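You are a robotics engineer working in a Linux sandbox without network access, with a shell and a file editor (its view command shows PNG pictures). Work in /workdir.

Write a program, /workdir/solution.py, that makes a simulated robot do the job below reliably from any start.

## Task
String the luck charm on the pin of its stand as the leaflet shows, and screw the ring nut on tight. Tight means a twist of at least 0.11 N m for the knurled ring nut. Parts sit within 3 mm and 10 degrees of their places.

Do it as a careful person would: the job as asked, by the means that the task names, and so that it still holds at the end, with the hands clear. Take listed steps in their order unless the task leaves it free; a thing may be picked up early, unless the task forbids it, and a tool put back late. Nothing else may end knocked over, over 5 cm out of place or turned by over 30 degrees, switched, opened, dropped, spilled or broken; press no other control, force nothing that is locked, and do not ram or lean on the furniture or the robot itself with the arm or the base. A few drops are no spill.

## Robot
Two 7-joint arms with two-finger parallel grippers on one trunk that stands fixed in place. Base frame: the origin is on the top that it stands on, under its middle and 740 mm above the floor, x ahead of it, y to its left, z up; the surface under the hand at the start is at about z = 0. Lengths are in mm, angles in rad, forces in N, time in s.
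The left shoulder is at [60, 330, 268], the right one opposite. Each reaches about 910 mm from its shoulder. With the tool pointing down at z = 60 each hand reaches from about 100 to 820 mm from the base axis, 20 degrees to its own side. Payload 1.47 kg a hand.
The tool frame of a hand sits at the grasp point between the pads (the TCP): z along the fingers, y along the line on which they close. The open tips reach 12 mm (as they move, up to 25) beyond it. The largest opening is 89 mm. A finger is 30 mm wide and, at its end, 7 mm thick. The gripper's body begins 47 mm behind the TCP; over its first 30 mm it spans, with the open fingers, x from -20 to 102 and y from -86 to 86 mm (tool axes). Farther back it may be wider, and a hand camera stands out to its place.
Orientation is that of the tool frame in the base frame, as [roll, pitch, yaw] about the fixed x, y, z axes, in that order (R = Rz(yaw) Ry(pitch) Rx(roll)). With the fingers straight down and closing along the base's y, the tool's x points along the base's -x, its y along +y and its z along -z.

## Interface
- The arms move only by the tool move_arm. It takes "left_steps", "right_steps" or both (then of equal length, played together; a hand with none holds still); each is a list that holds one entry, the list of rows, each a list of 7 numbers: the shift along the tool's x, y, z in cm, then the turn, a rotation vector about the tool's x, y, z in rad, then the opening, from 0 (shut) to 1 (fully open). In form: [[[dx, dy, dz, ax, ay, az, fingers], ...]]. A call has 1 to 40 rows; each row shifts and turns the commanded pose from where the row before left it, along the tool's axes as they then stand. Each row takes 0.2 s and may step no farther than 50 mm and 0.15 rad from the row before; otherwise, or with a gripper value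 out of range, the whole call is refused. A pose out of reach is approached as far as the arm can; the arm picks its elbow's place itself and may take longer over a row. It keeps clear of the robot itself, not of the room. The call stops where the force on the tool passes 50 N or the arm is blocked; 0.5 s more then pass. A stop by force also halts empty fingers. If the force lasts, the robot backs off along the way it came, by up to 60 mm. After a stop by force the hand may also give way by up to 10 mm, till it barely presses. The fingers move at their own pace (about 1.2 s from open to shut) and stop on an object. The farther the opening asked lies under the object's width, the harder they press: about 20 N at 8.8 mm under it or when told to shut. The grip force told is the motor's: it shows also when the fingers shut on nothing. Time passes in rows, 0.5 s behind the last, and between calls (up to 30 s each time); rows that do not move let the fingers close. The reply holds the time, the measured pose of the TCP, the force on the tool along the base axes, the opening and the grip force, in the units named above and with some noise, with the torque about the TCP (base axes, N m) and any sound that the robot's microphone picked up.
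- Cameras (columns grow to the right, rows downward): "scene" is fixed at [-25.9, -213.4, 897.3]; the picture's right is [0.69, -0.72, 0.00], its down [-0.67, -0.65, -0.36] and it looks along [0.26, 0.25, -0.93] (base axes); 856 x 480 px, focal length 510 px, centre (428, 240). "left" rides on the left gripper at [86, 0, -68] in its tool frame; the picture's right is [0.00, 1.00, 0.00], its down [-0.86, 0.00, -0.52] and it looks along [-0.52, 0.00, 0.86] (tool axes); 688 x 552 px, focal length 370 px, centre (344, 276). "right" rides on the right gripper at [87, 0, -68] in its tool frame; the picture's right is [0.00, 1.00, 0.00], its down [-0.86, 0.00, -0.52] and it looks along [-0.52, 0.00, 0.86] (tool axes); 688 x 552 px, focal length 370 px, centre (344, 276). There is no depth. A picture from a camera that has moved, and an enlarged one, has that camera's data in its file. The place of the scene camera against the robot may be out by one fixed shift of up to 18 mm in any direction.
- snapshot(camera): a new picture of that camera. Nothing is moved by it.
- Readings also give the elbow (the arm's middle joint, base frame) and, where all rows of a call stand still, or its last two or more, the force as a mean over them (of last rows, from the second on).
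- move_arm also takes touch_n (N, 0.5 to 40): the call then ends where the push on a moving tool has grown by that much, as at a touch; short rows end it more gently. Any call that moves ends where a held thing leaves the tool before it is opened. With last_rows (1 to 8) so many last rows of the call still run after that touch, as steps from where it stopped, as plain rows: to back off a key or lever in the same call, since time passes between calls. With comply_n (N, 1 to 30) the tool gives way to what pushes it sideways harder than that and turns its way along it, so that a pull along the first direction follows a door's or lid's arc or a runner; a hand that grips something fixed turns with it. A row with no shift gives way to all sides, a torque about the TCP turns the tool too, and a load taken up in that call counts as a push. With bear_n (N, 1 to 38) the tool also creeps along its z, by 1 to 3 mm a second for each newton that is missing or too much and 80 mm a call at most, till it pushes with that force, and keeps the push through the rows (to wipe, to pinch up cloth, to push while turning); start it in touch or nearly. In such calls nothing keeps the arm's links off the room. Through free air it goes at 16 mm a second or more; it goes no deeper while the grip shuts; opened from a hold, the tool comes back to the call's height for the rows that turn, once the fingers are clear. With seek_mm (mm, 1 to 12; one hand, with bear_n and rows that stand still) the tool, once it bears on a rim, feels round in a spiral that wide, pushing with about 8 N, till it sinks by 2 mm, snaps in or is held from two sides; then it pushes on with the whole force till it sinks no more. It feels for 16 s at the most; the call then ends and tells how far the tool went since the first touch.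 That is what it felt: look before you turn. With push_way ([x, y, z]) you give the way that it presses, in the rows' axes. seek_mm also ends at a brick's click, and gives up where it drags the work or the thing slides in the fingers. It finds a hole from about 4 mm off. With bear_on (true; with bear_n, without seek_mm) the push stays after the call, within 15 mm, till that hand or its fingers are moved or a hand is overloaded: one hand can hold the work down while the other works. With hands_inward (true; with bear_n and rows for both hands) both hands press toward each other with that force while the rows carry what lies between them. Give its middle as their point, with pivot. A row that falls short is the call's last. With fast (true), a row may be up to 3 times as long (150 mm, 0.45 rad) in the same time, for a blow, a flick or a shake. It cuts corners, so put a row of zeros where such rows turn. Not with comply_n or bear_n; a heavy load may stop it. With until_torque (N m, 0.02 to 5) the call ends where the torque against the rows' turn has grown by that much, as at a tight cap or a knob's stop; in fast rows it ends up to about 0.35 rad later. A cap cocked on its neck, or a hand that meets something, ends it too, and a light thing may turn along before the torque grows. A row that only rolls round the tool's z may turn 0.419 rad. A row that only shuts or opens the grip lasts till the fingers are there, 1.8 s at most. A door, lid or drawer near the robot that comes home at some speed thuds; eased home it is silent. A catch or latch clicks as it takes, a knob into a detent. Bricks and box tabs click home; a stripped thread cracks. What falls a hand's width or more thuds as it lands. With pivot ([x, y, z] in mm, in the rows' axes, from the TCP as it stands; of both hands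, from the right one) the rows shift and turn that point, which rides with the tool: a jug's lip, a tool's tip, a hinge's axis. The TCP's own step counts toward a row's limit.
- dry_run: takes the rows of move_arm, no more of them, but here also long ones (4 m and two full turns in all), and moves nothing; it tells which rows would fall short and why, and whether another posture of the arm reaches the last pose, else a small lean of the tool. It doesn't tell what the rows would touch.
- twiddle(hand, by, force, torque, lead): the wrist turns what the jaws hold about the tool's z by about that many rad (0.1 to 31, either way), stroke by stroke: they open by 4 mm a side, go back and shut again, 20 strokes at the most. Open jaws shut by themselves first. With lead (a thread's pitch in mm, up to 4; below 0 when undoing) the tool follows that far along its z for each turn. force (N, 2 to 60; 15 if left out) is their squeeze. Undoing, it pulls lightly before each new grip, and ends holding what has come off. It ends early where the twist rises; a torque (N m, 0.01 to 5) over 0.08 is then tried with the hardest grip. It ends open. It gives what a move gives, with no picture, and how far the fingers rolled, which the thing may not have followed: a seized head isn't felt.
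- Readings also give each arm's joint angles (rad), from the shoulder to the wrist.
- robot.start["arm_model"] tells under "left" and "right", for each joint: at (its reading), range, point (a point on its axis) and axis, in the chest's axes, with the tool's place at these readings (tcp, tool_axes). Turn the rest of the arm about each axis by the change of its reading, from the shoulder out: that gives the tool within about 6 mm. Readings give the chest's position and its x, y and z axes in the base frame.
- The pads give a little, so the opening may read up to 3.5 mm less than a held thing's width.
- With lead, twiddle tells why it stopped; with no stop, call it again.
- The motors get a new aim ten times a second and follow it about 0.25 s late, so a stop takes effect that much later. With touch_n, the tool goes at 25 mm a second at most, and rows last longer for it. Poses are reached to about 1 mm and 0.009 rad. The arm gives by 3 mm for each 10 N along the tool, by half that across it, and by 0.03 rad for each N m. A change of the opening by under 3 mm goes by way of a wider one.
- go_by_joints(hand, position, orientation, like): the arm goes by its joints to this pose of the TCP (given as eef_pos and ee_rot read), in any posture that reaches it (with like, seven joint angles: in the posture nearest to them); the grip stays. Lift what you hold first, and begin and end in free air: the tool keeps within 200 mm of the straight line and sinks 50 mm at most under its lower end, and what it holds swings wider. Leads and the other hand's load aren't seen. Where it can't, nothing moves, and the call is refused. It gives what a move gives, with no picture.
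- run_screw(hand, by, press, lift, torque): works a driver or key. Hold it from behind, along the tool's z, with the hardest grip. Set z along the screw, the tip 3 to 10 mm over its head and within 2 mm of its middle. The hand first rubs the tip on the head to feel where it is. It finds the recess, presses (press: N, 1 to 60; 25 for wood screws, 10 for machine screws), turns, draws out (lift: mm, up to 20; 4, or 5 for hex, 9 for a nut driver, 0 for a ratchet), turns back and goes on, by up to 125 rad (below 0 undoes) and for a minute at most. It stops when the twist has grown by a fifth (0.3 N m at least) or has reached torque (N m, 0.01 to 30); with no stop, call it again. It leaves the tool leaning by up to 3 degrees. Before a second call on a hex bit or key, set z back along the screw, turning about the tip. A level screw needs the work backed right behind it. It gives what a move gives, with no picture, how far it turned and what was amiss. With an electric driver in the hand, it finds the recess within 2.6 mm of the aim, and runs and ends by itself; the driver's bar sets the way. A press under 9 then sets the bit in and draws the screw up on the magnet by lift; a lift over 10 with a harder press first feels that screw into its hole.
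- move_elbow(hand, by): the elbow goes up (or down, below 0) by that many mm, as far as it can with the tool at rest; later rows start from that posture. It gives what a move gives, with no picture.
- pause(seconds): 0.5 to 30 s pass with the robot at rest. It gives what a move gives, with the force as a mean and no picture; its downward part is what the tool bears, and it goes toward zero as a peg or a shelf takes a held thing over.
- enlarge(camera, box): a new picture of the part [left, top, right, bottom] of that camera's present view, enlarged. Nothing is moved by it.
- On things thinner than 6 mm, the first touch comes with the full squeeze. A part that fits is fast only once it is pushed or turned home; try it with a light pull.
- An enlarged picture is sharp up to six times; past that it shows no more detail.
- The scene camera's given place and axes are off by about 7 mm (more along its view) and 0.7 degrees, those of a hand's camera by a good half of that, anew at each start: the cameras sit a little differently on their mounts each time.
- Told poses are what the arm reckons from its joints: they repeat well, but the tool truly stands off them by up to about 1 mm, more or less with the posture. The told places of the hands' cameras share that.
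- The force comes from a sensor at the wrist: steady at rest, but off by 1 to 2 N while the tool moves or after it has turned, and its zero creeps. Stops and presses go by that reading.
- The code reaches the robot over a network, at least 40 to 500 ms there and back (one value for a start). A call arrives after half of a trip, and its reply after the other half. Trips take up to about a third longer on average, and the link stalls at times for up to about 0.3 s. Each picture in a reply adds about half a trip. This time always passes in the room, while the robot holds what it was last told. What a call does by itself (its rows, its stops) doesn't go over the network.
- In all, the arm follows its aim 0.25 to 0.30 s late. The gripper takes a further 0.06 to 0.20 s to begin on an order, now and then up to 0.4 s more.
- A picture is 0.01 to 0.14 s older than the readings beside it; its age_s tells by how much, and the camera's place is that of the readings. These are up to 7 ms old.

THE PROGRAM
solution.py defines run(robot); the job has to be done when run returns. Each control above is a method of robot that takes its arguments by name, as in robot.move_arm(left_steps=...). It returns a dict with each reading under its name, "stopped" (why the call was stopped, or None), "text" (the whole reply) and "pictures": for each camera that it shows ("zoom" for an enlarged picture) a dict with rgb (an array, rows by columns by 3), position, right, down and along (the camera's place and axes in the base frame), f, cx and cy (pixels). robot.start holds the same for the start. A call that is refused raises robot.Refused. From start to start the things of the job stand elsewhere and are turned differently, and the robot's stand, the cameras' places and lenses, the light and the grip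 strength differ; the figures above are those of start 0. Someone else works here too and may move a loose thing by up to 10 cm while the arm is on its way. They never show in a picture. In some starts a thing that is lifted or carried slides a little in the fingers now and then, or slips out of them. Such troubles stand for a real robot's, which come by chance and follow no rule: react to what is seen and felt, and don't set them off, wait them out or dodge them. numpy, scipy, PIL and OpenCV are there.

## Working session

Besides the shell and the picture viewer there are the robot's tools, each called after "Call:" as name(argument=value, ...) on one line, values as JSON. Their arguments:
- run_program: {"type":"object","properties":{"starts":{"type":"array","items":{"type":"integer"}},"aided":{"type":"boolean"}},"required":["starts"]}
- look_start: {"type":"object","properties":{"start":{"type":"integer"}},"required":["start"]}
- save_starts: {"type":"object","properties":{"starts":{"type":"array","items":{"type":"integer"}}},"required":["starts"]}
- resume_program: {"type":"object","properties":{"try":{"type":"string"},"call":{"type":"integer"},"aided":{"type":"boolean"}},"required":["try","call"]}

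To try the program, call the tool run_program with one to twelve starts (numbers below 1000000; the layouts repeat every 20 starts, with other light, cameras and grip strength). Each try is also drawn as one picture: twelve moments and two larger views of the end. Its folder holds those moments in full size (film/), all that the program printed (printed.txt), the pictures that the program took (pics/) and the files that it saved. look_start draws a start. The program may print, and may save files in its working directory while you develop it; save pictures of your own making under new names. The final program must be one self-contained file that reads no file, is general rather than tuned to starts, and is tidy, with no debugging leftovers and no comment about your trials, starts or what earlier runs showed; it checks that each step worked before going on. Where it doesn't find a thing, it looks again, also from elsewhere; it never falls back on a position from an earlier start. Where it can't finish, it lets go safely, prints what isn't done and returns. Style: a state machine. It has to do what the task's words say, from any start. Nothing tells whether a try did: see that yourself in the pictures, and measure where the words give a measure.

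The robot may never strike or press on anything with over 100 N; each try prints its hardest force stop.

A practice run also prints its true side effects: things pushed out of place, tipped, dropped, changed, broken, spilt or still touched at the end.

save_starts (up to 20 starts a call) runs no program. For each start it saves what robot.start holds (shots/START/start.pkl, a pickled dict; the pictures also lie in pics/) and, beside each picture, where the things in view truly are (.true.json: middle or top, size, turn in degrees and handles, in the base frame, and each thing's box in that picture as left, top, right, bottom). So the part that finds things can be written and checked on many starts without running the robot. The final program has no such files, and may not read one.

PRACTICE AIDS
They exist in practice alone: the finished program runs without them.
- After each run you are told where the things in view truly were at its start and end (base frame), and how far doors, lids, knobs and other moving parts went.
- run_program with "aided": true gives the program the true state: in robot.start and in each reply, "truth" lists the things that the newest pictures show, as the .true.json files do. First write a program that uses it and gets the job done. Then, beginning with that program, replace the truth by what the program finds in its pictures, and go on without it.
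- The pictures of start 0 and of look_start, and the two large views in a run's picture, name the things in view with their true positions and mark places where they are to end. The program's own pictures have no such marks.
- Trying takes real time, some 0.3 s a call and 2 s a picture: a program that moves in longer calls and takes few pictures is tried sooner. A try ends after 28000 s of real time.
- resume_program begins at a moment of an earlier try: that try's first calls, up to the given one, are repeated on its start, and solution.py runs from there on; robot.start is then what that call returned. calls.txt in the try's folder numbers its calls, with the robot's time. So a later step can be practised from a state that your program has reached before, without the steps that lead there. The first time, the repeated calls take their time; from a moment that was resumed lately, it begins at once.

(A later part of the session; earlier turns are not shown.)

```bash
cd /workdir && cat src/e_arm.py src/f_grasp.py
```

```text
# ------------------------------------------------------------------------------------------- arms

FULL_OPENING = 88.7
FINGER_END = 25.0       # how far the nearly shut tips reach beyond the TCP
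TRAVEL_Z = 305.0        # clear of pin and leaflet, with the wrist below the shelf on the wall


def above(pose):
    return Pose(at_height(pose.place, TRAVEL_Z), pose.axes)


def lattice(*spans):
    axes = [np.linspace(low, high, int(abs(high - low) / 10.0) + 2) for low, high in spans]
    return np.stack(np.meshgrid(*axes), -1).reshape(-1, 3)


@lru_cache(maxsize=None)
def hand_points(opening):
    """Points that fill the hand, in the tool frame, and the room that each should have around it."""
    inner = opening / 2
    finger = np.concatenate([lattice((-15, 15), (inner, inner + 7), (5, FINGER_END)),
                             lattice((-15, 15), (inner, inner + 15), (-18, 0)),
                             lattice((-18, 18), (inner, inner + 40), (-47, -25))])
    points = np.concatenate([finger, finger * [1, -1, 1],
                             lattice((-25, 25), (-inner - 42, inner + 42), (-47, -65)),     # body
                             lattice((-38, 38), (-52, 52), (-70, -75)),
                             lattice((-58, -35), (-28, 28), (-78, -120)),                   # cable box
                             lattice((72, 112), (-20, 20), (-54, -100)),                    # camera
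                             lattice((35, 95), (-15, 15), (-98, -125)),                     # its strut
                             *(circle(42.0, z, 10) for z in range(-90, -280, -25))])        # wrist
    return points, np.interp(points[:, 2], [-70.0, FINGER_END], [16.0, 5.0])


def roominess(tool, hand, obstacles):
    """How much of the room that it should have the hand gets at its tightest spot; 0 or less if it hits."""
    points = tool.apply(hand[0])
    gaps = np.min([points[:, 2] + 4.0] + [obstacle.gap(points) for obstacle in obstacles], axis=0)
    return min(1.0, (gaps / hand[1]).min())


class Linkage:
    """The kinematics of one arm, from the robot's own model of it."""

    def __init__(self, start, name):
        model = start["arm_model"][name]
        chest = Pose(np.array(start["chest position"], float), np.transpose(start["chest axes"]))
        self.rest = np.array(model["at"])
        self.limits = np.transpose(model["range"]) + np.outer([1, -1], [0.2, 0.2, 0.2, 0.04, 0.2, 0.2, 0.2])
        self.points = chest.apply(model["point"])
        self.axes = unit(np.array(model["axis"]) @ chest.axes.T)
        self.tool = chest @ Pose(np.array(model["tcp"]), np.transpose(model["tool_axes"]))
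        self.shoulder = self.points[0]
        self.side = np.sign(self.shoulder[1])
        self.side_wall = -np.inf
        self.barriers = []      # what stands in the way at travelling height

    def bearing(self, place):
        return np.arctan2(place[1] - self.shoulder[1], place[0] - self.shoulder[0])

    def forward(self, joints):
        """The pose of the tool and the places of the joints."""
        motion, places = Pose(np.zeros(3), np.eye(3)), []
        for point, rotation in zip(self.points, turn(self.axes * (joints - self.rest)[:, None])):
            places.append(motion.apply(point))
            motion = motion @ Pose(point - rotation @ point, rotation)
        return motion @ self.tool, np.array(places)

    def solve(self, goal, tuck=0.1):
        """Joint angles for that pose with the elbow up, or None if it is out of reach.
        `tuck` weighs against an elbow that stands out to the side, where a wall may be."""
        def misses(joints):
            tool, places = self.forward(joints)
            outward = self.side * (places[2:4, 1] - self.shoulder[1])
            return np.concatenate([tool.place - goal.place, 300.0 * turn_vector(tool.axes @ goal.axes.T),
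                                   tuck * np.maximum(outward - 35.0, 0.0), [3.0 * joints[2]]])

        bearing = self.bearing(goal.place)
        roll = self.side * (yaw_of(goal.axes) - bearing) % (2 * np.pi)
        seed = [-self.side * bearing, -0.2, 0.0, 2.2, 0.0, 1.0, roll - np.pi]
        found = least_squares(misses, seed, ftol=1e-3, x_scale=0.1, max_nfev=80)
        within = np.all((self.limits[0] < found.x) & (found.x < self.limits[1]))
        return found.x if within and np.linalg.norm(found.fun[:6]) < 2.0 else None

    def reaches(self, goal):
        """Whether the tool gets to that pose and the one above it, with the arm off the wall at the side."""
        postures = (self.solve(pose, tuck) for pose, tuck in ((goal, 0.0), (above(goal), 0.1)))
        return all(joints is not None and self.forward(joints)[1][:, 1].min() > self.side_wall + 95.0
                   for joints in postures)

    def stop_at(self, first, last, share, inward):
        """A posture on the way from the first to the last, with the tool at travelling height: on the arc
        that the joints make if `inward` is None, else so many mm inside of the straight line."""
        start, tool, end = (self.forward(first + part * (last - first))[0] for part in (0.0, share, 1.0))
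        if inward is not None:
            place = start.toward(end, share).place
            tool = Pose(place + inward * unit(self.shoulder - place), tool.axes)
        return self.solve(above(tool))

    def stops_between(self, first, last, hand):
        """Postures by way of which the hand neither arches out of its travelling height nor sweeps a barrier."""
        best = (-np.inf, [])
        for legs, inward in ((1, None), (2, None), (2, 0.0), (4, None), (4, 0.0), (6, 40.0), (6, 90.0)):
            stops = (self.stop_at(first, last, leg / legs, inward) for leg in range(1, legs))
            stops = [joints for joints in stops if joints is not None]
            tools = [self.forward(joints)[0] for leg in zip([first, *stops], [*stops, last])
                     for joints in np.linspace(*leg, 1 + 24 // legs)[1:]]
            ease = min(min(roominess(tool, hand, self.barriers), 3.0 - abs(tool.place[2] - TRAVEL_Z) / 10.0)
                       for tool in tools)
            if ease >= 1.0:
                return stops
            if ease > best[0] + 0.05:
                best = (ease, stops)
        return best[1]


class Arm:
    """One arm with its gripper and camera."""

    def __init__(self, robot, name):
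        self.robot, self.name = robot, name
        self.linkage = Linkage(robot.start, name)
        self.side = self.linkage.side
        self.read(robot.start)
        self.opening = FULL_OPENING
        self.perch = above(self.tool)       # where it has last come down from
        self.camera = Camera()
        self.lens = self._view(robot.start["pictures"][name])

    def read(self, reply):
        def reading(key):
            return np.array(reply[f"{self.name}_{key}"], float)

        self.tool = Pose(reading("eef_pos"), Rotation.from_euler("xyz", reading("ee_rot")).as_matrix())
        self.aim = self.tool.place
        self.width = float(reading("width"))
        self.force = reading("ft_force")
        self.torque = reading("wrist_torque")
        self.joints = reading("joint angles")
        return reply["stopped"]

    def pose_at(self, place, roll, pitch=0.0):
        """A pose with the last joint `roll` away from its stop: 0 to 2 pi."""
        return Pose(np.array(place, float), tool_axes(self.linkage.bearing(place) + self.side * roll, pitch))

    # Pictures

    def look(self):
        return self._view(self.robot.snapshot(camera=self.name)["pictures"][self.name])

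    def look_closely(self, points, margin):
        """An enlarged picture that shows the points with so many mm around them."""
        points = (self.lens.tool @ self.tool.inverse()).apply(np.atleast_2d(points))
        pixels = self.lens.project(points)
        size = np.array(self.lens.rgb.shape[1::-1], float)
        wanted = np.ptp(pixels, axis=0) + 2 * margin * self.lens.scale(points.mean(0))
        half = size * np.clip(max(wanted / size), 1 / 6, 1.0) / 2
        middle = np.clip((pixels.min(0) + pixels.max(0)) / 2, half, size - half)
        box = [int(round(edge)) for edge in (*(middle - half), *(middle + half))]
        return self._view(self.robot.enlarge(camera=self.name, box=box)["pictures"]["zoom"])

    def _view(self, picture):
        return View(picture, self.camera, self.tool, self.width)

    # Motion

    def rows(self, goal, step):
        """Rows for move_arm that go straight to the goal, so many mm at a time."""
        shift, spin = goal.place - self.aim, turn_vector(self.tool.axes.T @ goal.axes)
        count = max(1, int(np.ceil(max(np.linalg.norm(shift) / step, np.linalg.norm(spin) / 0.1))))
        rows = [[*(shift @ self.tool.axes @ turn(spin * i / count) / count / 10), *(spin / count),
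                 self.opening / FULL_OPENING] for i in range(count)]
        return np.array(rows).tolist()

    def still(self):
        return [[0.0] * 6 + [self.opening / FULL_OPENING]]

    def play(self, rows, **options):
        """Runs the rows; returns why they were stopped, or None."""
        for first in range(0, len(rows), 40):
            steps = {f"{self.name}_steps": [rows[first:first + 40]]}
            stopped = self.read(self.robot.move_arm(**steps, **options))
            if stopped:
                return stopped
        return None

    def move(self, goal, step=25.0, **options):
        """Goes straight through free air, and checks that it has arrived."""
        self.check_arrival(goal, self.play(self.rows(goal, step) + self.still(), **options))
        self.aim = self.aim + np.clip(goal.place - self.aim, -1.0, 1.0) / 2     # the tool scatters about its aim

    def check_arrival(self, goal, stopped):
        if stopped:
            raise Trouble(f"the {self.name} arm was {stopped}")
        miss = self.tool.inverse() @ goal
        if np.linalg.norm(miss.place) > 8.0 or np.linalg.norm(turn_vector(miss.axes)) > 0.06:
            raise Trouble(f"the {self.name} arm fell short of its aim")

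    def feel(self, goal, newtons, step):
        """Goes gently toward the goal; tells whether it has met something.  A first touch is tried once more."""
        force, way = self.force, unit(goal.place - self.tool.place + 1e-6)
        for _ in range(2):
            if not self.play(self.rows(goal, step) + self.still(), touch_n=newtons):
                return min(0.0, force @ way) - self.force @ way > 0.7 * newtons
        return True

    def creep(self, goal):
        """Goes where free air is expected, but an obstacle might be."""
        met = self.feel(goal, 7.0, 25.0)
        self.check_arrival(goal, "stopped by something in its way" if met else None)

    def can_go(self, goal):
        """Asks the robot whether the arm can go straight there without meeting the robot itself."""
        return "every row is in reach" in self._dry_run(goal)

    def can_reach(self, goal):
        """Whether the arm can take up that pose at all, and the pose above it."""
        return self.linkage.reaches(goal) and "no clear posture" not in self._dry_run(goal)

    def _dry_run(self, goal):
        return self.robot.dry_run(**{f"{self.name}_steps": [self.rows(goal, 40.0)]})["text"]

    def grip(self, opening):
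        self.opening = float(np.clip(opening, 0.0, FULL_OPENING))
        self.play(self.still())

    def rise(self):
        """Goes straight to travelling height; where the robot's own body bars that, back to where it came from."""
        if abs(self.tool.place[2] - TRAVEL_Z) > 10.0:
            stopped = self.play(self.rows(above(self.tool), 25.0) + self.still())
            self.check_arrival(self.tool, stopped)
        if abs(self.tool.place[2] - TRAVEL_Z) > 10.0:
            self.creep(self.perch)

    def travel(self, goal):
        """Goes at travelling height to the pose above the goal."""
        self.rise()
        joints = self.linkage.solve(above(goal))
        if joints is None:
            raise Trouble(f"the {self.name} arm cannot reach {goal.place.round()}")
        for stop in self.linkage.stops_between(self.joints, joints, hand_points(round(self.width))):
            self._go_by_joints(self.linkage.forward(stop)[0], stop)
        self._go_by_joints(above(goal), joints)
        self.perch = self.tool

    def get_over(self, goal):
        """Travels to above the goal, if it can; tells whether it is there and can go down."""
        if self.can_reach(goal):
            with suppress(self.robot.Refused):
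                self.travel(goal)
                return self.can_go(goal)
        return False

    def _go_by_joints(self, goal, joints):
        reply = self.robot.go_by_joints(hand=self.name, position=goal.place.tolist(), like=joints.tolist(),
                                        orientation=Rotation.from_matrix(goal.axes).as_euler("xyz").tolist())
        self.check_arrival(goal, self.read(reply))


# --------------------------------------------------------------------------------- grasp planning

SLACK = 11.0        # how much wider than a part the fingers open
SQUEEZE = 10.0      # how much narrower than a part they are told to shut


def righting_pitch(hole):
    """The pitch of the hand that best stands a part up on the table, if its hole points so in the tool frame."""
    return np.clip(np.arctan2(hole[0], -hole[2]), -0.55, 0.9) if abs(hole[1]) < 0.7 else 0.0


@dataclass(eq=False)
class Grasp:
    """A way to take a part."""
    part: Part
    arm: Arm
    axes: np.ndarray    # of the tool
    offset: float       # how far along the tool's x the part sits
    floor: float        # the height that the fingertips stay above

    @property
    def by_ends(self):
        """Whether a lying bead is taken by its flat ends."""
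        return self.part.shape.bore is not None and abs(self.axes[:, 1] @ self.part.pose.axis) > 0.7

    @property
    def span(self):
        """How wide the part is between the fingers."""
        return 2 * self.part.shape.foot if self.by_ends else self.part.shape.width

    @property
    def askew(self):
        """The sine of the angle by which the pads have to turn the part, so as to lie flat on it."""
        x, y, z = self.axes.T @ self.part.pose.axis
        return np.hypot(x, z) if self.by_ends else abs(y)

    @property
    def opening(self):
        return self.span + (SLACK if self.depth > 1.0 else SLACK / 2)

    @property
    def depth(self):
        """How far the tips get past the middle of the part, as the floor lets their lower corner go."""
        rise, _, drop = self.axes[2]
        spare = self.part.pose.place[2] - self.floor - 1.8 - (15.0 * abs(rise) + self.offset * rise)
        return min(spare / -drop, 9.0, self.part.shape.foot + 6.0)

    @property
    def tool(self):
        return Pose(self.part.pose.place - self.axes @ [self.offset, 0.0, FINGER_END - self.depth], self.axes)

    def awkwardness(self):
        """A cost for slanting and off-centre holds, for reaching across, and for a poor hold."""
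        place = self.part.pose.place
        roll = self.arm.side * (yaw_of(self.axes) - self.arm.linkage.bearing(place)) % (2 * np.pi)
        across = max(0.0, 30.0 - self.arm.side * place[1])
        return (abs(self.axes[2, 0]) + abs(self.offset / 12.0) ** 3 + (across / 150.0) ** 2 + 0.02 * abs(roll - 2.0)
                + self.weakness())

    def weakness(self):
        """A cost for a shallow hold, and for one in which the hole does not lie along the fingers."""
        hole, askew = self.axes.T @ self.part.pose.axis, self.askew
        hole = -hole if hole[2] > 0.0 and self.part.shape is not NUT else hole
        if askew > 0.6 or self.depth < -0.5 - 0.4 * self.part.shape.foot:
            return np.inf
        lean = np.arctan2(np.hypot(hole[0], hole[1]), -hole[2])
        unrighted = max(0.0, lean - abs(righting_pitch(hole)) - 0.3)
        return lean + lean ** 2 + 1.5 * unrighted + 2.0 * askew + 6.0 * askew ** 2 + 0.2 * max(0.0, 6.0 - self.depth)

    def crowding(self, obstacles):
        """A cost for lack of room, and for fingertips that would shut across the edge of the floor."""
        room = roominess(self.tool, hand_points(self.opening), standing_over(self.floor, obstacles))
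        tips = self.tool.apply([[0.0, side * self.opening / 2, FINGER_END] for side in (-1, 1)])
        edge = self.depth < 3.0 and any(block.level_gap(tips).max() > -3.0 for block in obstacles
                                        if isinstance(block, Block) and block.size[2] == self.floor)
        return 3.0 * (1.0 - room) ** 2 + 2.0 * edge if room > 0.0 else np.inf

    def resembles(self, other):
        return (self.arm is other.arm and level_distance(self.part.pose.place, other.part.pose.place) < 15.0
                and np.trace(self.axes.T @ other.axes) > 2.8)


class Touch(Grasp):
    """A way to set the shut fingertips on a part, so as to draw it along: the last resort."""
    opening = 6.0

    @property
    def tool(self):
        spot = self.part.top - self.offset * unit(at_height(self.axes[:, 0], 0.0))
        return Pose(spot - self.axes @ [-15.0 * np.sign(round(self.axes[2, 0], 3)), 0.0, FINGER_END], self.axes)

    def weakness(self):
        if self.part.shape in DISCS:
            return 4.0
        return np.inf if self.offset and abs(self.axes[2, 0]) > 0.01 else 8.5

    def resembles(self, other):
        return isinstance(other, Touch) and level_distance(self.part.pose.place, other.part.pose.place) < 15.0


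class Glance(Grasp):
    """No hold at all, but a place from which to see better how a part lies."""

    @property
    def tool(self):
        return Pose(self.part.pose.place + 70.0 * UP, self.axes)

    def weakness(self):
        return np.inf if self.offset else 11.5


def surroundings(part, scene, arms, within=280.0):
    """The obstacles near the part."""
    obstacles = scene.obstacles(without=part)
    for arm, (z, radius) in product(arms, ((15.0, 64.0), (340.0, 50.0))):
        obstacles.append(Column(at_height(arm.linkage.shoulder, z), radius))
    return [obstacle for obstacle in obstacles if obstacle.gap(part.pose.place) < within]


def plan_grasps(part, scene, arms, failed=(), dearest=14.0, pitches=np.arange(-6, 11) / 10):
    """Yields grasps that have room and are in reach, the best first; those like a failed one come later."""
    around = surroundings(part, scene, arms)
    floors = {min(scene.floor(part.pose.place, within), part.pose.place[2]) for within in (-15.0, 0.0, 45.0)}
    queue = []
    for turn_number, (arm, yaw, pitch) in enumerate(product(arms, np.arange(0, 360, 7.5), pitches)):
        axes = tool_axes(np.radians(yaw), pitch)
        for kind, offset, floor in product((Grasp, Touch, Glance), (-10, -7, -4, 0, 4, 7, 10), floors):
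            grasp = kind(part, arm, axes, offset, floor)
            if grasp.weakness() < dearest:
                cost = grasp.awkwardness() + sum(map(grasp.resembles, failed))
                queue.append((cost, len(queue), False, (turn_number, kind), grasp))
    heapq.heapify(queue)
    tried = set()
    while queue and queue[0][0] < dearest:
        cost, number, complete, family, grasp = heapq.heappop(queue)
        if family in tried:
            continue
        if not complete:
            heapq.heappush(queue, (cost + grasp.crowding(around), number, True, family, grasp))
            continue
        tried.add(family)
        if grasp.arm.linkage.reaches(grasp.tool):
            yield grasp


def plan_haul(touch, scene, arms):
    """The shortest free way along which the touched part can be drawn to where it is easy to take."""
    part, hand = touch.part, hand_points(touch.opening)
    start, radius = part.pose.place, part.shape.width / 2
    around = standing_over(scene.floor(start, 0.0), surroundings(part, scene, arms, 400.0))
    gaps = np.minimum([obstacle.gap(start) - 1.0 for obstacle in around], radius)
    for distance, direction in product(range(30, 181, 15), circle(1.0, count=24)):
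        ways = np.outer(np.linspace(5.0, distance, distance // 8), direction)
        floor = scene.floor(start + ways[-1], radius)
        goal = at_rest(part.shape, part.pose.shifted(ways[-1]), floor)
        if (floor == scene.floor(goal.pose.place, -radius) and floor < start[2]
                and all(obstacle.gap(start + ways).min() >= gap for obstacle, gap in zip(around, gaps))
                and all(roominess(touch.tool.shifted(way), hand, around) > 0.0 for way in ways)
                and any(plan_grasps(goal, scene, arms, dearest=2.0 if goal.pose.axis[2] > 0.5 else 6.0, pitches=[0.0]))
                and touch.arm.can_reach(touch.tool.shifted(ways[-1]))):
            return ways[-1]
    raise Trouble("there is no way to draw it out")
```

```bash
cd /workdir && cat src/g_job.py
```

```text
# ---------------------------------------------------------------------------------------- the job

# Where a hand takes its survey pictures: x, y toward its own side, roll of the last joint, pitch.
SURVEY_STATIONS = ((300, 330, 0.7, 0.3), (300, 130, 0.7, 0.0), (280, 30, 1.0, 0.5),
                   (320, 120, 2.4, 0.5), (350, 230, 3.6, 0.4), (300, 330, 4.9, 0.5))
MORE_STATIONS = ((380, 330, 5.7, 0.1), (380, 330, 4.2, 0.2), (380, 300, 2.6, 0.3),
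                 (380, 40, 2.6, 0.5), (200, 110, 2.8, 0.5), (190, 120, 1.0, 0.5))
# Where the hole is tried, about the measured tip of the pin: along the tool's x and y.
PROBES = ((0, 0), (-0.9, 0), (0.9, 0), (0, 0.9), (0, -0.9), (-2.0, 0), (2.0, 0))
TILTS = [Pose(np.zeros(3), turn(0.14 * way)) for way in circle(1.0, count=4)]
SLIDES = [Pose(by * UP, np.eye(3)) for by in (-1.3, 1.3)]
NOTHING_HELD = Pose(50.0 * UP, FINGERS_DOWN)    # stands in for a part when the empty hand goes to the pin
THREAD_LENGTH = 10.0    # how far the nut goes down over the tip of the pin
THREAD_PITCH = 0.7
# The twist (N m) for each bout of turning: safely above the 0.11 asked for, and less where a weak grip slips.
TWISTS = (0.155, 0.155, 0.155, 0.14, 0.125)
PATIENCE = 12           # how many setbacks one part may meet with
MOST_LEAN = 0.62        # between a hole and the fingers, at the pin


class State(Enum):
    SURVEY = auto()
    APPROACH = auto()
    PICK = auto()
    DRAW_OUT = auto()
    FIND_PIN = auto()
    THREAD = auto()
    INSPECT = auto()
    TIGHTEN = auto()
    RECOVER = auto()
    PUT_DOWN = auto()
    GIVE_UP = auto()
    WITHDRAW = auto()
    DONE = auto()


class Job:
    """The state machine: each state is a method that returns the next state or raises Trouble."""

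    def __init__(self, robot):
        self.robot = robot
        self.arms = [Arm(robot, "right"), Arm(robot, "left")]
        self.arm = self.arms[0]     # the arm at work
        self.fetchers = self.arms   # the arms that can take a part to the pin
        self.scene = None
        self.bare_pegs = []
        self.finished = 0           # how many parts are known to be in their places
        self.setbacks = 0           # of the present part
        self.grasp = None
        self.failed_grasps = []
        self.held = NOTHING_HELD    # the pose of the part in the tool frame
        self.offered = False        # whether the part has been over the pin, and so may be on it
        self.pin = None             # the tip of the pin, as the arm at work has measured it
        self.yaw = 0.0              # of the hand at the pin
        self.bouts = 0              # of turning, since the nut was put on

    def run(self):
        state = State.SURVEY
        while state is not State.DONE:
            DEBUG("STATE", state.name, self.shape.name)
            self.robot.tag = state.name + " " + self.shape.name
            try:
                state = getattr(self, state.name.lower())()
            except (Trouble, self.robot.Refused) as trouble:
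                print(f"Setback with the {self.shape.name} in {state.name}: {trouble}")
                state = {State.GIVE_UP: State.WITHDRAW, State.WITHDRAW: State.DONE}.get(state, State.RECOVER)
            if state in (State.RECOVER, State.PUT_DOWN):
                self.setbacks += 1
                state = state if self.setbacks <= PATIENCE else State.GIVE_UP
        if self.wanted:
            print("Not done: " + ", ".join(shape.name for shape in self.wanted) + ". The ring nut is not tight.")
        else:
            print("The luck charm is strung, and the ring nut is tight.")

    @property
    def wanted(self):
        return LEAFLET_ORDER[self.finished:]

    @property
    def shape(self):
        """The kind of part whose turn it is."""
        return self.wanted[0] if self.wanted else NUT

    @property
    def seat(self):
        """How far under the tip of the pin the foot of that part belongs."""
        if self.shape is NUT:
            return THREAD_LENGTH
        return PIN_Z - COLLAR_Z - sum(shape.foot + shape.top for shape in LEAFLET_ORDER[:self.finished])

    @property
    def holding(self):
        return self.held is not NOTHING_HELD and -6.5 < self.arm.width - self.grasp.span < 4.0

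    @property
    def held_poorly(self):
        """Whether the part slants too much for the pin, or the pads have it only by their very ends."""
        return self.holding and (angle_between(self.held.axis, -UP) > MOST_LEAN or self.grasp.depth < 1.0)

    # States

    def survey(self):
        """Both hands look over the table, and from more places if a part is missing or hard to get."""
        views = []
        for stations in (SURVEY_STATIONS, MORE_STATIONS):
            for arm in self.arms:
                views += self.look_around(arm, stations)
            try:
                for arm in self.arms:
                    arm.camera.calibrate([view for view in views if view.camera is arm.camera])
                self.scene = Scene(views, self.wanted + (AMBER, ONYX), self.bare_pegs)
            except Trouble:
                if stations is MORE_STATIONS:
                    raise
                continue
            for arm in self.arms:
                arm.linkage.side_wall, arm.linkage.barriers = self.scene.side_wall, self.scene.barriers()
            if self.holding:
                return State.FIND_PIN
            if len(self.scene.parts_of(self.shape)) == self.wanted.count(self.shape):
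                self.offered = False
                if self.setbacks < 3:
                    break
        return State.FIND_PIN if self.offered else State.APPROACH

    def approach(self):
        """The open hand goes to just above the next part and measures it, until its grasp suits what it sees."""
        parts = self.scene.parts_of(self.shape)
        if not parts:
            raise Trouble("it is nowhere to be seen")
        part = min(parts, key=lambda part: self.scene.stand.gap(part.pose.place))
        around = surroundings(part, self.scene, self.arms)
        for tolerance in (0.3, 0.6, 1.2):
            self.grasp = grasp = self.go_over(part)
            expected = grasp.awkwardness() + grasp.crowding(around)
            DEBUG("grasp", type(grasp).__name__[0] + grasp.arm.name, part.pose.place, yaw_of(grasp.axes), np.arcsin(grasp.axes[2, 0]), grasp.offset, grasp.floor, grasp.depth, expected)
            self.arm.move(grasp.tool.shifted((PIN_Z + 35.0 - grasp.tool.place[2]) * UP))
            for height in (160.0, 50.0):
                self.arm.creep(grasp.tool.shifted(height * UP))
                self.measure_loose(part)
            suits = grasp.awkwardness() + grasp.crowding(around) < expected + tolerance
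            if suits and not isinstance(grasp, Glance) and self.arm.can_go(grasp.tool):
                return State.DRAW_OUT if isinstance(grasp, Touch) else State.PICK
        raise Trouble("no grasp suits it")

    def pick(self):
        """The fingers go down round the part, shut and lift it."""
        arm, part, tool = self.arm, self.grasp.part, self.grasp.tool
        arm.move(tool.shifted(44.0 * UP))
        arm.creep(tool.shifted(7.0 * UP))
        arm.feel(tool.shifted(-5.0 * UP) if self.grasp.depth < 3.0 else tool, 4.0, 1.2)
        if self.grasp.depth < 1.0 and part.shape is COIN:
            arm.play(arm.still() * 8, bear_n=12.0)      # else the pads hardly reach down to its rim
        arm.look_closely(part.pose.place, part.shape.width / 2 + 14.0)  # DEBUG
        arm.grip(self.grasp.span - SQUEEZE)
        if not -4.5 < arm.width - self.grasp.span < 1.8 + 7.0 * min(self.grasp.askew, 0.3):
            raise Trouble(f"the fingers have shut to {arm.width:.0f} mm")
        self.held = arm.tool.inverse() @ part.pose
        if self.held.axis[2] > 0.0 and part.shape is not NUT:
            self.held = self.held @ Pose(np.zeros(3), FINGERS_DOWN)
        DEBUG("expected", self.held.place, self.held.axis)
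        self.scene.parts.remove(part)
        if abs(part.pose.place[2] - part.shape.foot - PEG_Z) < 0.5:
            self.bare_pegs.append(Column(at_height(part.pose.place, PEG_Z + 4.0), 7.0))
        arm.move(arm.tool.shifted(25.0 * UP), step=4.0)
        if not self.grasp.by_ends:
            self.measure_held()
        return State.FIND_PIN

    def draw_out(self):
        """The shut fingertips press on a part that lies too tightly to be taken, and draw it into the open."""
        arm, part, tool = self.arm, self.grasp.part, self.grasp.tool
        way = plan_haul(self.grasp, self.scene, self.fetchers)
        DEBUG("HAUL", part.pose.place, way)
        arm.creep(tool.shifted(10.0 * UP))
        arm.feel(tool.shifted(-8.0 * UP), 4.0, 1.2)
        arm.move(arm.tool.shifted(-3.0 * UP), step=1.0)
        arm.play(arm.rows(arm.tool.shifted(way), 4.0), touch_n=15.0)
        arm.move(arm.tool.shifted(20.0 * UP), step=5.0)
        raise Trouble("it had to be drawn into the open first")

    def find_pin(self):
        """The hand goes to the stand and takes pictures of the pin, until two from different sides agree."""
        if self.held_poorly:
            return State.PUT_DOWN
        arm = self.work_with(self.arm)
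        self.pin = at_height(self.scene.stand.pose.place, PIN_Z if self.pin is None else self.pin[2])
        stations = self.plan_pin_stations()
        if stations is None:
            self.fetchers = [other for other in self.arms if other is not arm]
            raise Trouble(f"the {arm.name} hand has no room at the pin")
        self.fetchers = self.fetchers if arm in self.fetchers else self.arms
        capped = self.shape is NUT and not self.holding
        self.offered = True
        arm.travel(stations[0])
        sightings = []
        for station in stations:
            arm.move(station)
            view, target = self.sight_part_on_pin() if capped else self.sight_tip()
            if target is None:
                continue
            for origin, other in sightings:
                if np.linalg.norm(origin - view.pose.place) > 50.0:
                    point, miss = meeting_point([origin, view.pose.place], [other, target])
                    DEBUG("PIN", point, miss)
                    if miss < 0.5 and abs(point[2] - PIN_Z) < 6.0:
                        self.pin = at_height(point, self.pin[2]) if capped else point
                        return State.THREAD if self.holding else State.INSPECT
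            sightings.append((view.pose.place, target))
        raise Trouble("the pin is not where it was")

    def thread(self):
        """The hole feels for the pin; then the part goes down it and is let go."""
        arm, shape = self.arm, self.shape
        self.bouts = 0
        arm.move(self.over_pin(22.0))
        for probe in PROBES:
            self.measure_held()
            aside = tool_axes(self.yaw) @ [*probe, 0.0]
            for height in (10.0, 3.0):
                arm.move(self.over_pin(height).shifted(aside), step=4.0)
            arm.feel(self.over_pin(-7.0).shifted(aside), 4.5, 0.6)
            depth = self.over_pin(0.0).place[2] - arm.tool.place[2]
            DEBUG("depth", depth)
            if depth > 4.5:
                break
            arm.move(arm.tool.shifted(14.0 * UP), step=5.0)
        else:
            raise Trouble("it does not go on the pin")
        tips = arm.tool.apply([[side, 0.0, FINGER_END] for side in (-15.0, 15.0)])[:, 2].min() - self.pin[2]
        palm = (arm.tool.inverse().apply(self.pin)[2] + 42.0) / -arm.tool.axes[2, 2]
        way = min(self.seat - depth, self.seat + tips - 2.0, palm)
        if way > 1.0 and shape is not NUT:
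            arm.feel(arm.tool.shifted(-way * UP), 5.0, 2.5)
        self.let_go()
        return State.INSPECT

    def inspect(self):
        """A look at whether the part is on the pin and down in its place; if it hangs, it is pressed down."""
        arm = self.arm
        for _ in range(3):
            height = self.height_over_seat()
            if self.shape is NUT:
                return State.TIGHTEN
            if height < 4.5:
                self.finish_part()
                return State.APPROACH
            arm.opening = 11.0
            arm.move(self.upright_at_pin(40.0))
            arm.feel(self.upright_at_pin(max(-40.0, FINGER_END + 2 * self.shape.foot - self.seat)), 4.0, 2.5)
            arm.move(self.upright_at_pin(40.0))
            self.let_go()
        raise Trouble("it hangs on the pin above its place")

    def tighten(self):
        """The fingers turn the nut down its thread until the twist is high enough."""
        arm = self.arm
        arm.move(self.upright_at_pin(60.0))
        for twist in TWISTS[self.bouts:] or TWISTS[-1:]:
            self.bouts += 1
            arm.creep(self.upright_at_pin(18.0))
            stopped = arm.read(self.robot.twiddle(hand=arm.name, by=14.0, torque=twist, lead=THREAD_PITCH))
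            if stopped:
                break
        if "rose to the torque" not in (stopped or ""):
            raise Trouble(f"it has not come tight ({stopped or 'it turns freely'})")
        if self.height_over_seat() > 2.0:
            arm.creep(self.upright_at_pin(18.0))
            arm.read(self.robot.twiddle(hand=arm.name, by=-3.0, torque=2 * TWISTS[0]))
            raise Trouble("it has jammed above its seat")
        self.finish_part()
        return State.WITHDRAW

    def recover(self):
        """Things come to rest, and the hand backs away for a fresh look."""
        self.arm.read(self.robot.pause(seconds=2.0))
        again = self.grasp in self.failed_grasps
        if self.grasp is not None and not again:
            self.failed_grasps.append(self.grasp)
        if not self.holding:
            self.let_go()
        elif not (self.offered or again):
            return State.PUT_DOWN
        self.arm.rise()
        return State.PUT_DOWN if self.holding and again else State.SURVEY

    def put_down(self):
        """The part goes to a clear spot of the table, where it can be taken anew."""
        arm = self.work_with(self.arm)
        tool = next((tool for tool in self.plan_rests() if self.skim_to(tool) or arm.get_over(tool)), None)
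        if tool is None:
            raise Trouble("there is no place to put it down")
        arm.creep(tool.shifted(25.0 * UP))
        arm.feel(tool.shifted(-15.0 * UP), 4.0, 1.5)
        self.scene.parts.append(self.scene.resting(self.shape, arm.tool @ self.held))
        self.let_go()
        self.offered = False
        return State.APPROACH

    def give_up(self):
        if self.holding:
            self.put_down()
        self.let_go()
        return State.WITHDRAW

    def withdraw(self):
        self.park(self.work_with(self.arm))
        return State.DONE

    # Small steps

    def let_go(self):
        self.arm.grip(self.shape.width + SLACK)
        self.held = NOTHING_HELD

    def finish_part(self):
        self.finished += 1
        self.setbacks, self.grasp, self.failed_grasps, self.offered = 0, None, [], False

    def park(self, arm):
        y = max(arm.side * 540.0, self.scene.side_wall + 175.0) if self.scene else arm.linkage.shoulder[1]
        spot = arm.pose_at([300.0, y, TRAVEL_Z], 0.7)
        if np.linalg.norm(arm.tool.place - spot.place) > 10.0:
            arm.travel(spot)

    def work_with(self, arm):
        """Gets the other arm out of the way."""
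        self.park(next(other for other in self.arms if other is not arm))
        return arm

    def go_over(self, part):
        """A hand goes to above the best grasp that the robot's own body leaves free; returns that grasp."""
        self.arm.rise()
        for grasp in plan_grasps(part, self.scene, self.fetchers, self.failed_grasps):
            self.arm = arm = self.work_with(grasp.arm)
            if arm.opening != grasp.opening:
                arm.grip(grasp.opening)
            if arm.get_over(grasp.tool):
                return grasp
        raise Trouble("no hand can get at it")

    def skim_to(self, goal):
        """The hand goes low over the table to above the goal, if that way is free; tells whether it is there."""
        arm, hand, obstacles = self.arm, hand_points(self.shape.width + SLACK), self.scene.obstacles()
        for lift in (0.0, 35.0, 70.0):
            first, last = arm.tool.shifted(lift * UP), goal.shifted((25.0 + lift) * UP)
            if all(roominess(first.toward(last, share), hand, obstacles) > 0.7 for share in np.linspace(0.0, 1.0, 30)):
                arm.move(first, step=8.0)
                if arm.can_go(last):
                    arm.move(last, step=8.0, touch_n=7.0)
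                    return True
                break
        return False

    # Planning

    def over_pin(self, height):
        """The pose of the tool at which the held part stands upright, so high over the tip of the pin."""
        axes = tool_axes(self.yaw) @ swing(self.held.axis, -UP)
        return Pose(self.pin + (height + self.shape.foot) * UP - axes @ self.held.place, axes)

    def upright_at_pin(self, height):
        return Pose(self.pin + height * UP, tool_axes(yaw_of(self.arm.tool.axes)))

    def plan_pin_stations(self):
        """Chooses a yaw at which the hand has room at the pin, a new one after each setback.  Returns poses
        beside the pin from which the camera sees its tip clear of what is strung, or None."""
        arm, hand = self.arm, hand_points(50.0)
        liked = (np.clip(np.pi + arm.joints[6], 1.2, 5.1) + 1.7 * self.setbacks) % (2 * np.pi)
        rolls = sorted(np.arange(0.55, 5.8, 0.4), key=lambda roll: abs(roll - liked))
        for (first, last), roll in product(((1.0, -1.0), (1.6, 0.0), (-1.6, 0.0)), rolls):
            self.yaw = arm.linkage.bearing(self.pin) + arm.side * roll
            over = self.over_pin(22.0)
            across = (50.0 + 60.0 * max(0.0, over.axes[2, 0])) * over.axes[:, 1]
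            stations = [over.shifted(at_height((first + share * (last - first)) * across, lift))
                        for share, lift in ((0.0, 0.0), (1.0, 0.0), (0.85, 8.0), (0.15, 8.0))]
            if all(roominess(tool, hand, self.scene.barriers()) >= 1.0 and arm.can_reach(tool)
                   for tool in (self.over_pin(-min(70.0, self.seat)), *stations[:2])):
                return stations
        return None

    def plan_rests(self):
        """Yields poses of the tool that stand the held part up where a good grasp awaits it, the nearest first."""
        arm, shape, hand = self.arm, self.shape, hand_points(self.shape.width + SLACK)
        pitch = righting_pitch(self.held.axis)
        z = -(np.concatenate([hand[0], self.held.apply(shape.solids[0])]) @ tool_axes(0.0, pitch)[2]).min()
        spots = sorted(self.scene.ledges() if shape is COIN else self.scene.clearings,
                       key=lambda spot: level_distance(spot, arm.tool.place))
        for spot, swivel in product(spots[:90:2], (0.0, 0.8, -0.8, 1.6, -1.6, 2.6, -2.6)):
            axes = tool_axes(yaw_of(arm.tool.axes) + swivel, pitch)
            tool = Pose(at_height(spot - axes @ self.held.place, z + self.scene.floor(spot, 20.0)), axes)
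            part = self.scene.resting(shape, tool @ self.held)
            dearest = 1.5 if part.pose.axis[2] > 0.5 else 3.2
            if (roominess(tool.shifted(5.0 * UP), hand, surroundings(part, self.scene, self.arms)) > 0.7
                    and arm.linkage.reaches(tool)
                    and any(plan_grasps(part, self.scene, self.fetchers, dearest=dearest, pitches=(-0.6, 0.0, 0.9)))):
                yield tool
        yield self.grasp.tool

    # Looking

    def look_around(self, arm, stations):
        views = []
        self.work_with(arm)
        for x, y, roll, pitch in stations:
            arm.travel(arm.pose_at([x, arm.side * y, TRAVEL_Z], roll, pitch))
            views.append(arm.look())
        return views

    def measure_loose(self, part):
        """Takes a close look at the part, and finds the pose that best suits this look and the last ones."""
        shape, poses = part.shape, []
        view = self.arm.look_closely(part.pose.place + 4.0 * UP, max(shape.width / 2, shape.top) + 24.0)
        part.views = (*part.views[-2:], view)
        families = [[Pose(part.pose.place, axes) for axes in resting_attitudes(shape, tilt)] for tilt in shape.tilts]
        for guesses in [*families, [part.pose], [self.scene.resting(shape, part.pose).pose]]:
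            give = 0.15 if guesses[0].axis[2] < 0.999 else 0.001
            match = best_fit(shape, guesses, view, 18.0, (3.0, 3.0, 3.0, give, give, 0.3))
            DEBUG("seen", match.pose.place, match.pose.axis, match.sure, match.weight())
            if match.sure > 0.25:
                poses.append(self.scene.settle(shape, match.pose, view))
        if not poses:
            raise Trouble("it is not where it was")
        part.pose = max(poses, key=lambda pose: self.scene.odds(part, pose) * sum(
            best_fit(shape, [pose], seen, 3.0, (2.0, 2.0, 2.0, 0.02, 0.02, 0.02)).weight() for seen in part.views))

    def measure_held(self):
        """Finds how the part sits in the fingers; where it has shifted much, by a wider search."""
        def merit(found):
            between_pads = abs(arm.tool.inverse().apply(found.pose.place)[1]) < 3.0
            return found.weight() if between_pads and found.sure > 0.28 else 0.0

        arm, shape = self.arm, self.shape
        if not self.holding:
            raise Trouble("it has slipped out of the fingers")
        guess, leeway = arm.tool @ self.held, (3.0, 3.0, 3.0, 0.05, 0.1, 0.3)
        view = arm.look_closely(guess.apply([[0, 0, -shape.foot], [0, 0, shape.top]]), shape.width / 2 + 7.0)
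        match = best_fit(shape, [guess], view, 7.0, leeway, arm.tool.axes, TILTS)
        if match.sure < (0.75 if shape in DISCS else 0.6):
            tilts = [turn(angle * arm.tool.axes[:, 1]) for angle in np.arange(-1.2, 1.3, 0.3)]
            depths = (0.0, -5.0, 5.0) if shape in DISCS else (0.0,)
            guesses = [Pose(guess.place + depth * view.pose.axis, tilt @ guess.axes @ spin)
                       for depth, tilt, spin in product(depths, tilts, resting_attitudes(shape, 0.0))]
            wider = best_fit(shape, guesses, view, 12.0, leeway, arm.tool.axes, TILTS)
            match = wider if merit(wider) > 1.1 * merit(match) else match
        DEBUG("held", (arm.tool.inverse() @ match.pose).place, (arm.tool.inverse() @ match.pose).axis, match.sure)
        if not merit(match):
            raise Trouble("it is not to be seen between the fingers")
        self.held = arm.tool.inverse() @ match.pose

    def sight_tip(self):
        """A picture of the pin, and a point on the ray to its tip or None."""
        view = self.arm.look_closely(self.pin - 4.0 * UP, 16.0)
        match = best_fit(PIN_TIP, [Pose(self.pin, np.eye(3))], view, 9.0,
                         (2.0, 2.0, 0.1, 0.003, 0.003, 0.003), view.pose.axes, SLIDES)
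        DEBUG("pin", match.pose.place, match.sure)
        return view, match.pose.place if match.sure > 0.6 else None

    def sight_part_on_pin(self):
        """A picture of the pin, and the place of the present part on it or None."""
        shape = self.shape
        places = [self.pin + (shape.foot - depth) * UP for depth in np.arange(self.seat, 0.0, -7.0)]
        view = self.arm.look_closely([places[0], self.pin + shape.top * UP], shape.width / 2 + 8.0)
        guesses = [Pose(place, axes) for place, axes in product(places, resting_attitudes(shape, 0.0))]
        match = best_fit(shape, guesses, view, 5.0, (2.0, 2.0, 3.0, 0.02, 0.02, 0.3))
        DEBUG("on pin", match.pose.place - places[0], match.pose.axis, match.sure)
        return view, match.pose.place if match.sure > (0.25 if shape.bore else 0.4) else None

    def height_over_seat(self):
        """The open hand rises and sees how far above its place on the pin the part is."""
        self.arm.move(Pose(at_height(self.arm.tool.place, self.pin[2] + 60.0), self.arm.tool.axes))
        view, target = self.sight_part_on_pin()
        if target is not None:
            point, miss = meeting_point([view.pose.place, self.pin], [target, self.pin + UP])
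            DEBUG("HEIGHT", min(point[2], target[2]) - self.shape.foot + self.seat - self.pin[2], miss)
            if miss < 1.5:
                return min(point[2], target[2]) - self.shape.foot + self.seat - self.pin[2]
        raise Trouble("it is not to be seen on the pin")


def run(robot):
    Job(robot).run()
```

```bash
cd /workdir && cat src/z_log.py src/x_drop.py sm.py sd.py p.sh show.py ed.py t_mc.py; ls runs | tail -30
```

```text
# ---- development logging (not part of the final program)
import pickle as _pk, time as _time, builtins as _bi
_out = open("out.txt", "w")
_T0 = _time.time()
def print(*a):
    _out.write(" ".join(map(str, a)) + "\n"); _out.flush()
np.set_printoptions(precision=2, suppress=True, linewidth=200)
class _Proxy:
    def __init__(s, r):
        s._r = r; s.start = r.start; s.Refused = r.Refused; s.n = 0; s.T = {}; s._note(r.start); s.w = {'left': 88.7, 'right': 88.7}
        s.f = open('log.pkl', 'wb'); s.tag = ''
        _pk.dump(('start', {}, s._strip(r.start), ''), s.f)
    def _strip(s, r):
        r = dict(r); r['pictures'] = {k: dict(p, rgb=cv2.imencode('.png', p['rgb'], [cv2.IMWRITE_PNG_COMPRESSION, 1])[1]) for k, p in r.get('pictures', {}).items()}
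        return r
    def _note(s, r):
        n = {}
        for t in r.get('truth') or []: n.setdefault(t['name'], []).append(t)
        s.T.update(n)
    def __getattr__(s, name):
        def call(**k):
            try: r = getattr(s._r, name)(**k)
            except Exception as e:
                print('   !', name, 'refused', e); raise
            s.n += 1; s._note(r)
            _pk.dump((name, k, s._strip(r), s.tag), s.f); s.f.flush()
            h = k.get('hand') or ('left' if 'left_steps' in k else 'right')
            o = {a: b for a, b in k.items() if 'steps' not in a and a not in ('hand','position','orientation','like','box')}
            if 'clock' in r and name not in ('snapshot', 'enlarge'):
                extra = [l for l in r['text'].split('\n') if not l.startswith(('left_', 'right_', 'clock', 'chest', 'head pan')) and 'joints allow' not in l and 'so far' not in l]
                print('   #%d %.0fs' % (s.n, r['clock']), name, h[0], len(k.get(h + '_steps', [[]])[0]), o or '', r[h + '_eef_pos'], 'F', r[h + '_ft_force'], 'T', r[h + '_wrist_torque'][2], 'w', r[h + '_width'], r[h + '_grip_force'], np.round(r[h + '_joint angles'], 1), extra or '')
            else: print('   #%d' % s.n, name, o or '', r['text'] if name == 'dry_run' else '')
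            return r
        return call
_run = run
def run(robot):
    try: _run(_Proxy(robot))
    except Exception:
        import traceback; print(traceback.format_exc()); raise
    print('real time', round(_time.time() - _T0), 'cpu', round(_time.process_time()))

# dev: drop and recover, again and again
import random
_CFG = None
_survey, _find_pin, _loose, _giveup = Job.survey, Job.find_pin, Job.measure_loose, Job.give_up
def _key(shape): return {'ring nut': 'ring nut', 'brass coin': 'brass coin'}.get(shape.name, shape.name)
def _truth(self):
    return [(t['centre'], t['tilt'], t['yaw']) for n, T in self.robot.T.items() if _key(self.shape) in n for t in T]
Job.target = 0
Job.wanted = property(lambda s: (LEAFLET_ORDER[s.target],) + LEAFLET_ORDER[:s.target] + LEAFLET_ORDER[s.target + 1:])
def survey(self):
    if not hasattr(self, 'rnd'):
        self.rnd = random.Random(str(self.robot.start['left_eef_pos']) + str(self.robot.start['right_eef_pos']))
        self.todo = self.rnd.sample(DROP_TARGETS, len(DROP_TARGETS)); self.target = self.todo.pop(); self.drops = 0
    if _time.time() - _T0 > DROP_SECONDS + 400: return State.DONE
    s = _survey(self)
    DEBUG('SURVEYED', [p.pose.place for p in self.scene.parts_of(self.shape)], 'truth', _truth(self))
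    if self.setbacks > 5 and not self.holding or self.setbacks > 2 and not self.scene.parts_of(self.shape): return next_target(self)
    return s
def measure_loose(self, part):
    try: _loose(self, part)
    finally: DEBUG('LOOSE', part.pose.place, part.pose.axis, 'truth', _truth(self))
def next_target(self):
    if not self.todo or _time.time() - _T0 > DROP_SECONDS: return State.DONE
    self.target = self.todo.pop(); self.drops = 0
    self.setbacks, self.grasp, self.failed_grasps, self.offered = 0, None, [], False
    return State.APPROACH
def find_pin(self):
    if self.held_poorly: return State.PUT_DOWN
    arm = self.arm
    if self.drops: DEBUG('DROP recovered after', self.setbacks)
    self.setbacks, self.failed_grasps = 0, []
    if _time.time() - _T0 > DROP_SECONDS: return State.DONE
    if self.drops >= DROP_EACH:
        self.put_down(); return next_target(self)
    self.drops += 1
    z = self.rnd.uniform(100, 305)
    arm.move(Pose(at_height(arm.tool.place, z), turn(self.rnd.uniform(0, .15) * turn(self.rnd.uniform(0, 6.3) * UP)[0]) @ arm.tool.axes))
    arm.grip(70); DEBUG('DROP from', arm.tool.place)
    self.grasp = None; self.held = NOTHING_HELD
    return State.RECOVER
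def give_up(self):
    _giveup(self); return next_target(self)
Job.survey, Job.find_pin, Job.measure_loose, Job.give_up = survey, find_pin, measure_loose, give_up
DROP_TARGETS, DROP_EACH, DROP_SECONDS = [0, 1, 1, 1, 2, 3, 6, 7, 7], 2, 2000
import sys,glob,re
for run in sorted(sum((glob.glob('runs/'+a+'*') for a in sys.argv[1:]),[])):
    print('==',run); cur=None; o=''
    for l in open(run+'/out.txt'):
        l=l.rstrip(); w=l.split()
        if not w: continue
        if w[0]=='STATE':
            n=' '.join(w[2:])
            if n!=cur: print(o) if o else 0; o=' '+n[:4]+':'; cur=n
            if w[1] in('SURVEY','PUT_DOWN','GIVE_UP'): o+=' '+w[1]
        elif w[0]=='grasp': o+=' g(%s p%s o%s c%s)'%(w[1][0],w[-5],w[-4],w[-1]) if float(w[-1])>.3 else ' g'
        elif w[0]=='held' and float(w[-1])<.55: o+=' h'+w[-1]
        elif w[0]=='pin' and float(w[-1])<.75: o+=' p'+w[-1]
        elif w[0]=='PIN' and float(w[-1])>.25: o+=' P'+w[-1]
        elif w[0]=='depth': o+=' d%.1f'%float(w[1])
        elif w[0]=='on': o+=' s'+w[-1]
        elif w[0]=='HEIGHT': o+=' H%.1f/%.1f'%(float(w[1]),float(w[2]))
        elif w[0]=='Setback': o+=' !!'+l[l.index(' in ')+4:][:90]+'!!'
        elif w[0][0]=='#':
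            if 'heard' in l: o+=' <%s %s>'%(w[0],re.search("heard: ([a-z, ]*)",l)[1])
        elif w[0] in('TORQUE','Not','The','Traceback','DROP','SKIP') or 'Error' in l: o+=' | '+l[:200]
    print(o)
import sys,glob,re,numpy as np
for run in sorted(sum((glob.glob('runs/'+a+'*') for a in sys.argv[1:]),[])):
    print('==',run); cur=None; o=''; n=0
    for l in open(run+'/out.txt'):
        l=l.rstrip(); w=l.split()
        if not w: continue
        if w[0]=='STATE':
            nm=' '.join(w[2:])
            if nm!=cur: print(o) if o else 0; o=' '+nm[:4]+':'; cur=nm
            if w[1] in('PUT_DOWN','GIVE_UP','DRAW_OUT'): o+=' '+w[1]
        elif w[0]=='grasp': o+=' g(%s p%s c%s)'%(w[1][:2],w[-5],w[-1]) if float(w[-1])>.5 else ' g'
        elif w[0]=='held' and float(w[-1])<.5: o+=' h'+w[-1]
        elif w[0]=='LOOSE':
            m=re.match(r'LOOSE \[(.*?)\] \[(.*?)\] truth (.*)',l); p=np.array(m[1].split(),float); a=np.array(m[2].split(),float); T=eval(m[3])
            if cur=='ring nut': p=p+10.5*a
            t=min(T,key=lambda t:np.linalg.norm(p-t[0])); e=np.linalg.norm(p-t[0]); ti=np.degrees(np.arccos(np.clip(a[2],-1,1))); tt=t[1]
            if cur!='ring nut': ti=min(ti,180-ti); tt=min(tt,180-tt)
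            if e>3.5 or abs(ti-tt)>12: o+=' [#%d e%.0f t%.0f/%.0f]'%(n,e,ti,tt)
            elif tt>12: o+=' t%.0f'%tt
        elif w[0]=='SURVEYED':
            m=re.match(r'SURVEYED (.*) truth (.*)',l); P=eval(m[1],{'array':np.array}); T=eval(m[2])
            for t in T:
                e=min([np.hypot(*(p-t[0])[:2]) for p in P]+[999])
                if e>20: o+=' <#%d MISSED %s e%.0f>'%(n,t,e)
        elif w[0]=='Setback': o+=' !!#%d '%n+l[l.index(' in ')+4:][:70]+'!!'
        elif w[0][0]=='#':
            n=int(w[0][1:])
            if 'leant' in l: o+=' <#%d leant>'%n
        elif w[0]=='DROP':
            if w[1]=='from': print(o); o='    #%d drop %s:'%(n,np.array(l[l.index('[')+1:-1].split(),float).round().astype(int))
            else: o+=' OK'+w[-1]
        elif w[0] in('Not','The','Traceback') or 'Error' in l: o+=' | '+l[:30]
    print(o)
#!/bin/bash
awk -v a=$2 -v b=$3 '/^ *#[0-9]+/{n=substr($1,2)+0} n>=a&&n<=b' runs/$1/out.txt | grep -v '^seen' | sed 's/the commanded pose[^]]*//; s/the force on the tool changed by as much as was asked/TOUCH/; s/^ *//' | cut -c1-${4:-300}; echo
import lg,lib,mont,sys,cv2,numpy as np
run=sys.argv[1]; ns=[int(a) for a in sys.argv[2:]]
L,A,V=lg.views(run,lib)
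if not ns:
    print([(v.n,v.tag[:4]) for v in V if v.kind=='enlarge'])
ims=[]
for v in V:
    if v.n in ns:
        im=lg.bgr(v); cv2.putText(im,'%d %s'%(v.n,v.tag),(5,25),0,.8,(0,255,255),2); ims.append(im)
        key=v.tag.split()[1]
        print(v.n,[(t['centre'],t['tilt'],t['yaw']) for t in v.truth or [] if key in t['name'] and 'stand' not in t['name']])
if ims: mont.mont(ims,'v/m.png',3 if len(ims)<7 else 4,520 if len(ims)<7 else 420)
def sub(p,*pairs):
    s=open(p).read()
    for a,b in zip(pairs[::2],pairs[1::2]):
        assert s.count(a)==1,(p,a,s.count(a)); s=s.replace(a,b)
    open(p,'w').write(s)
from t_l3 import *
del E
class R: pass
def setup(i):
    r=R(); r.start=tr.start(i); arms=[Arm(r,h) for h in('left','right')]; S=scene(i)
    for a in arms: a.linkage.side_wall=S.side_wall; a.can_reach=a.linkage.reaches
    return S,arms
def plan(S,arms,p):
    t=time.time(); S.parts=[p]
    g=next(plan_grasps(p,S,arms),None)
    if g is None: return 'none %.0fs'%(time.time()-t)
    o='%s %s y%.1f p%.1f o%d f%d d%.0f c%.1f'%(type(g).__name__,g.arm.name[0],yaw_of(g.axes),np.arcsin(g.axes[2,0]),g.offset,g.floor,g.depth,g.awkwardness()+g.crowding(surroundings(p,S,arms)))
    if isinstance(g,Touch):
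        try: o+=' haul %s'%plan_haul(g,S,arms)
        except Trouble: o+=' NOHAUL'
    return o+' %.0fs'%(time.time()-t)
if __name__=='__main__':
    for i,sh,c,a in ((15,NUT,[232,-144.5,11],[-.93,.37,0]),(3,NUT,[106,60,8],[0,0,1]),(3,NUT,[100,52,11],[.6,.8,0]),(3,NUT,[112,68,11],[-.6,-.8,0]),(8,ROSEWOOD,[49,-171,9],[0,0,1]),(12,NUT,[501,-516,11],[0,-.93,-.36])):
        S,arms=setup(i); print(i,plan(S,arms,Part(sh,Pose(np.array(c,float),swing(UP,unit(np.array(a,float)))))),flush=True)
017_start11
017_start14
017_start18
017_start5
017_start9
018_start40
018_start42
018_start43
018_start48
018_start49
018_start52
019_start20
019_start26
019_start47
019_start54
019_start55
019_start58
019_start59
020_start1
020_start10
020_start13
020_start4
020_start6
020_start7
021_start11
021_start16
021_start17
021_start21
021_start27
021_start5
```

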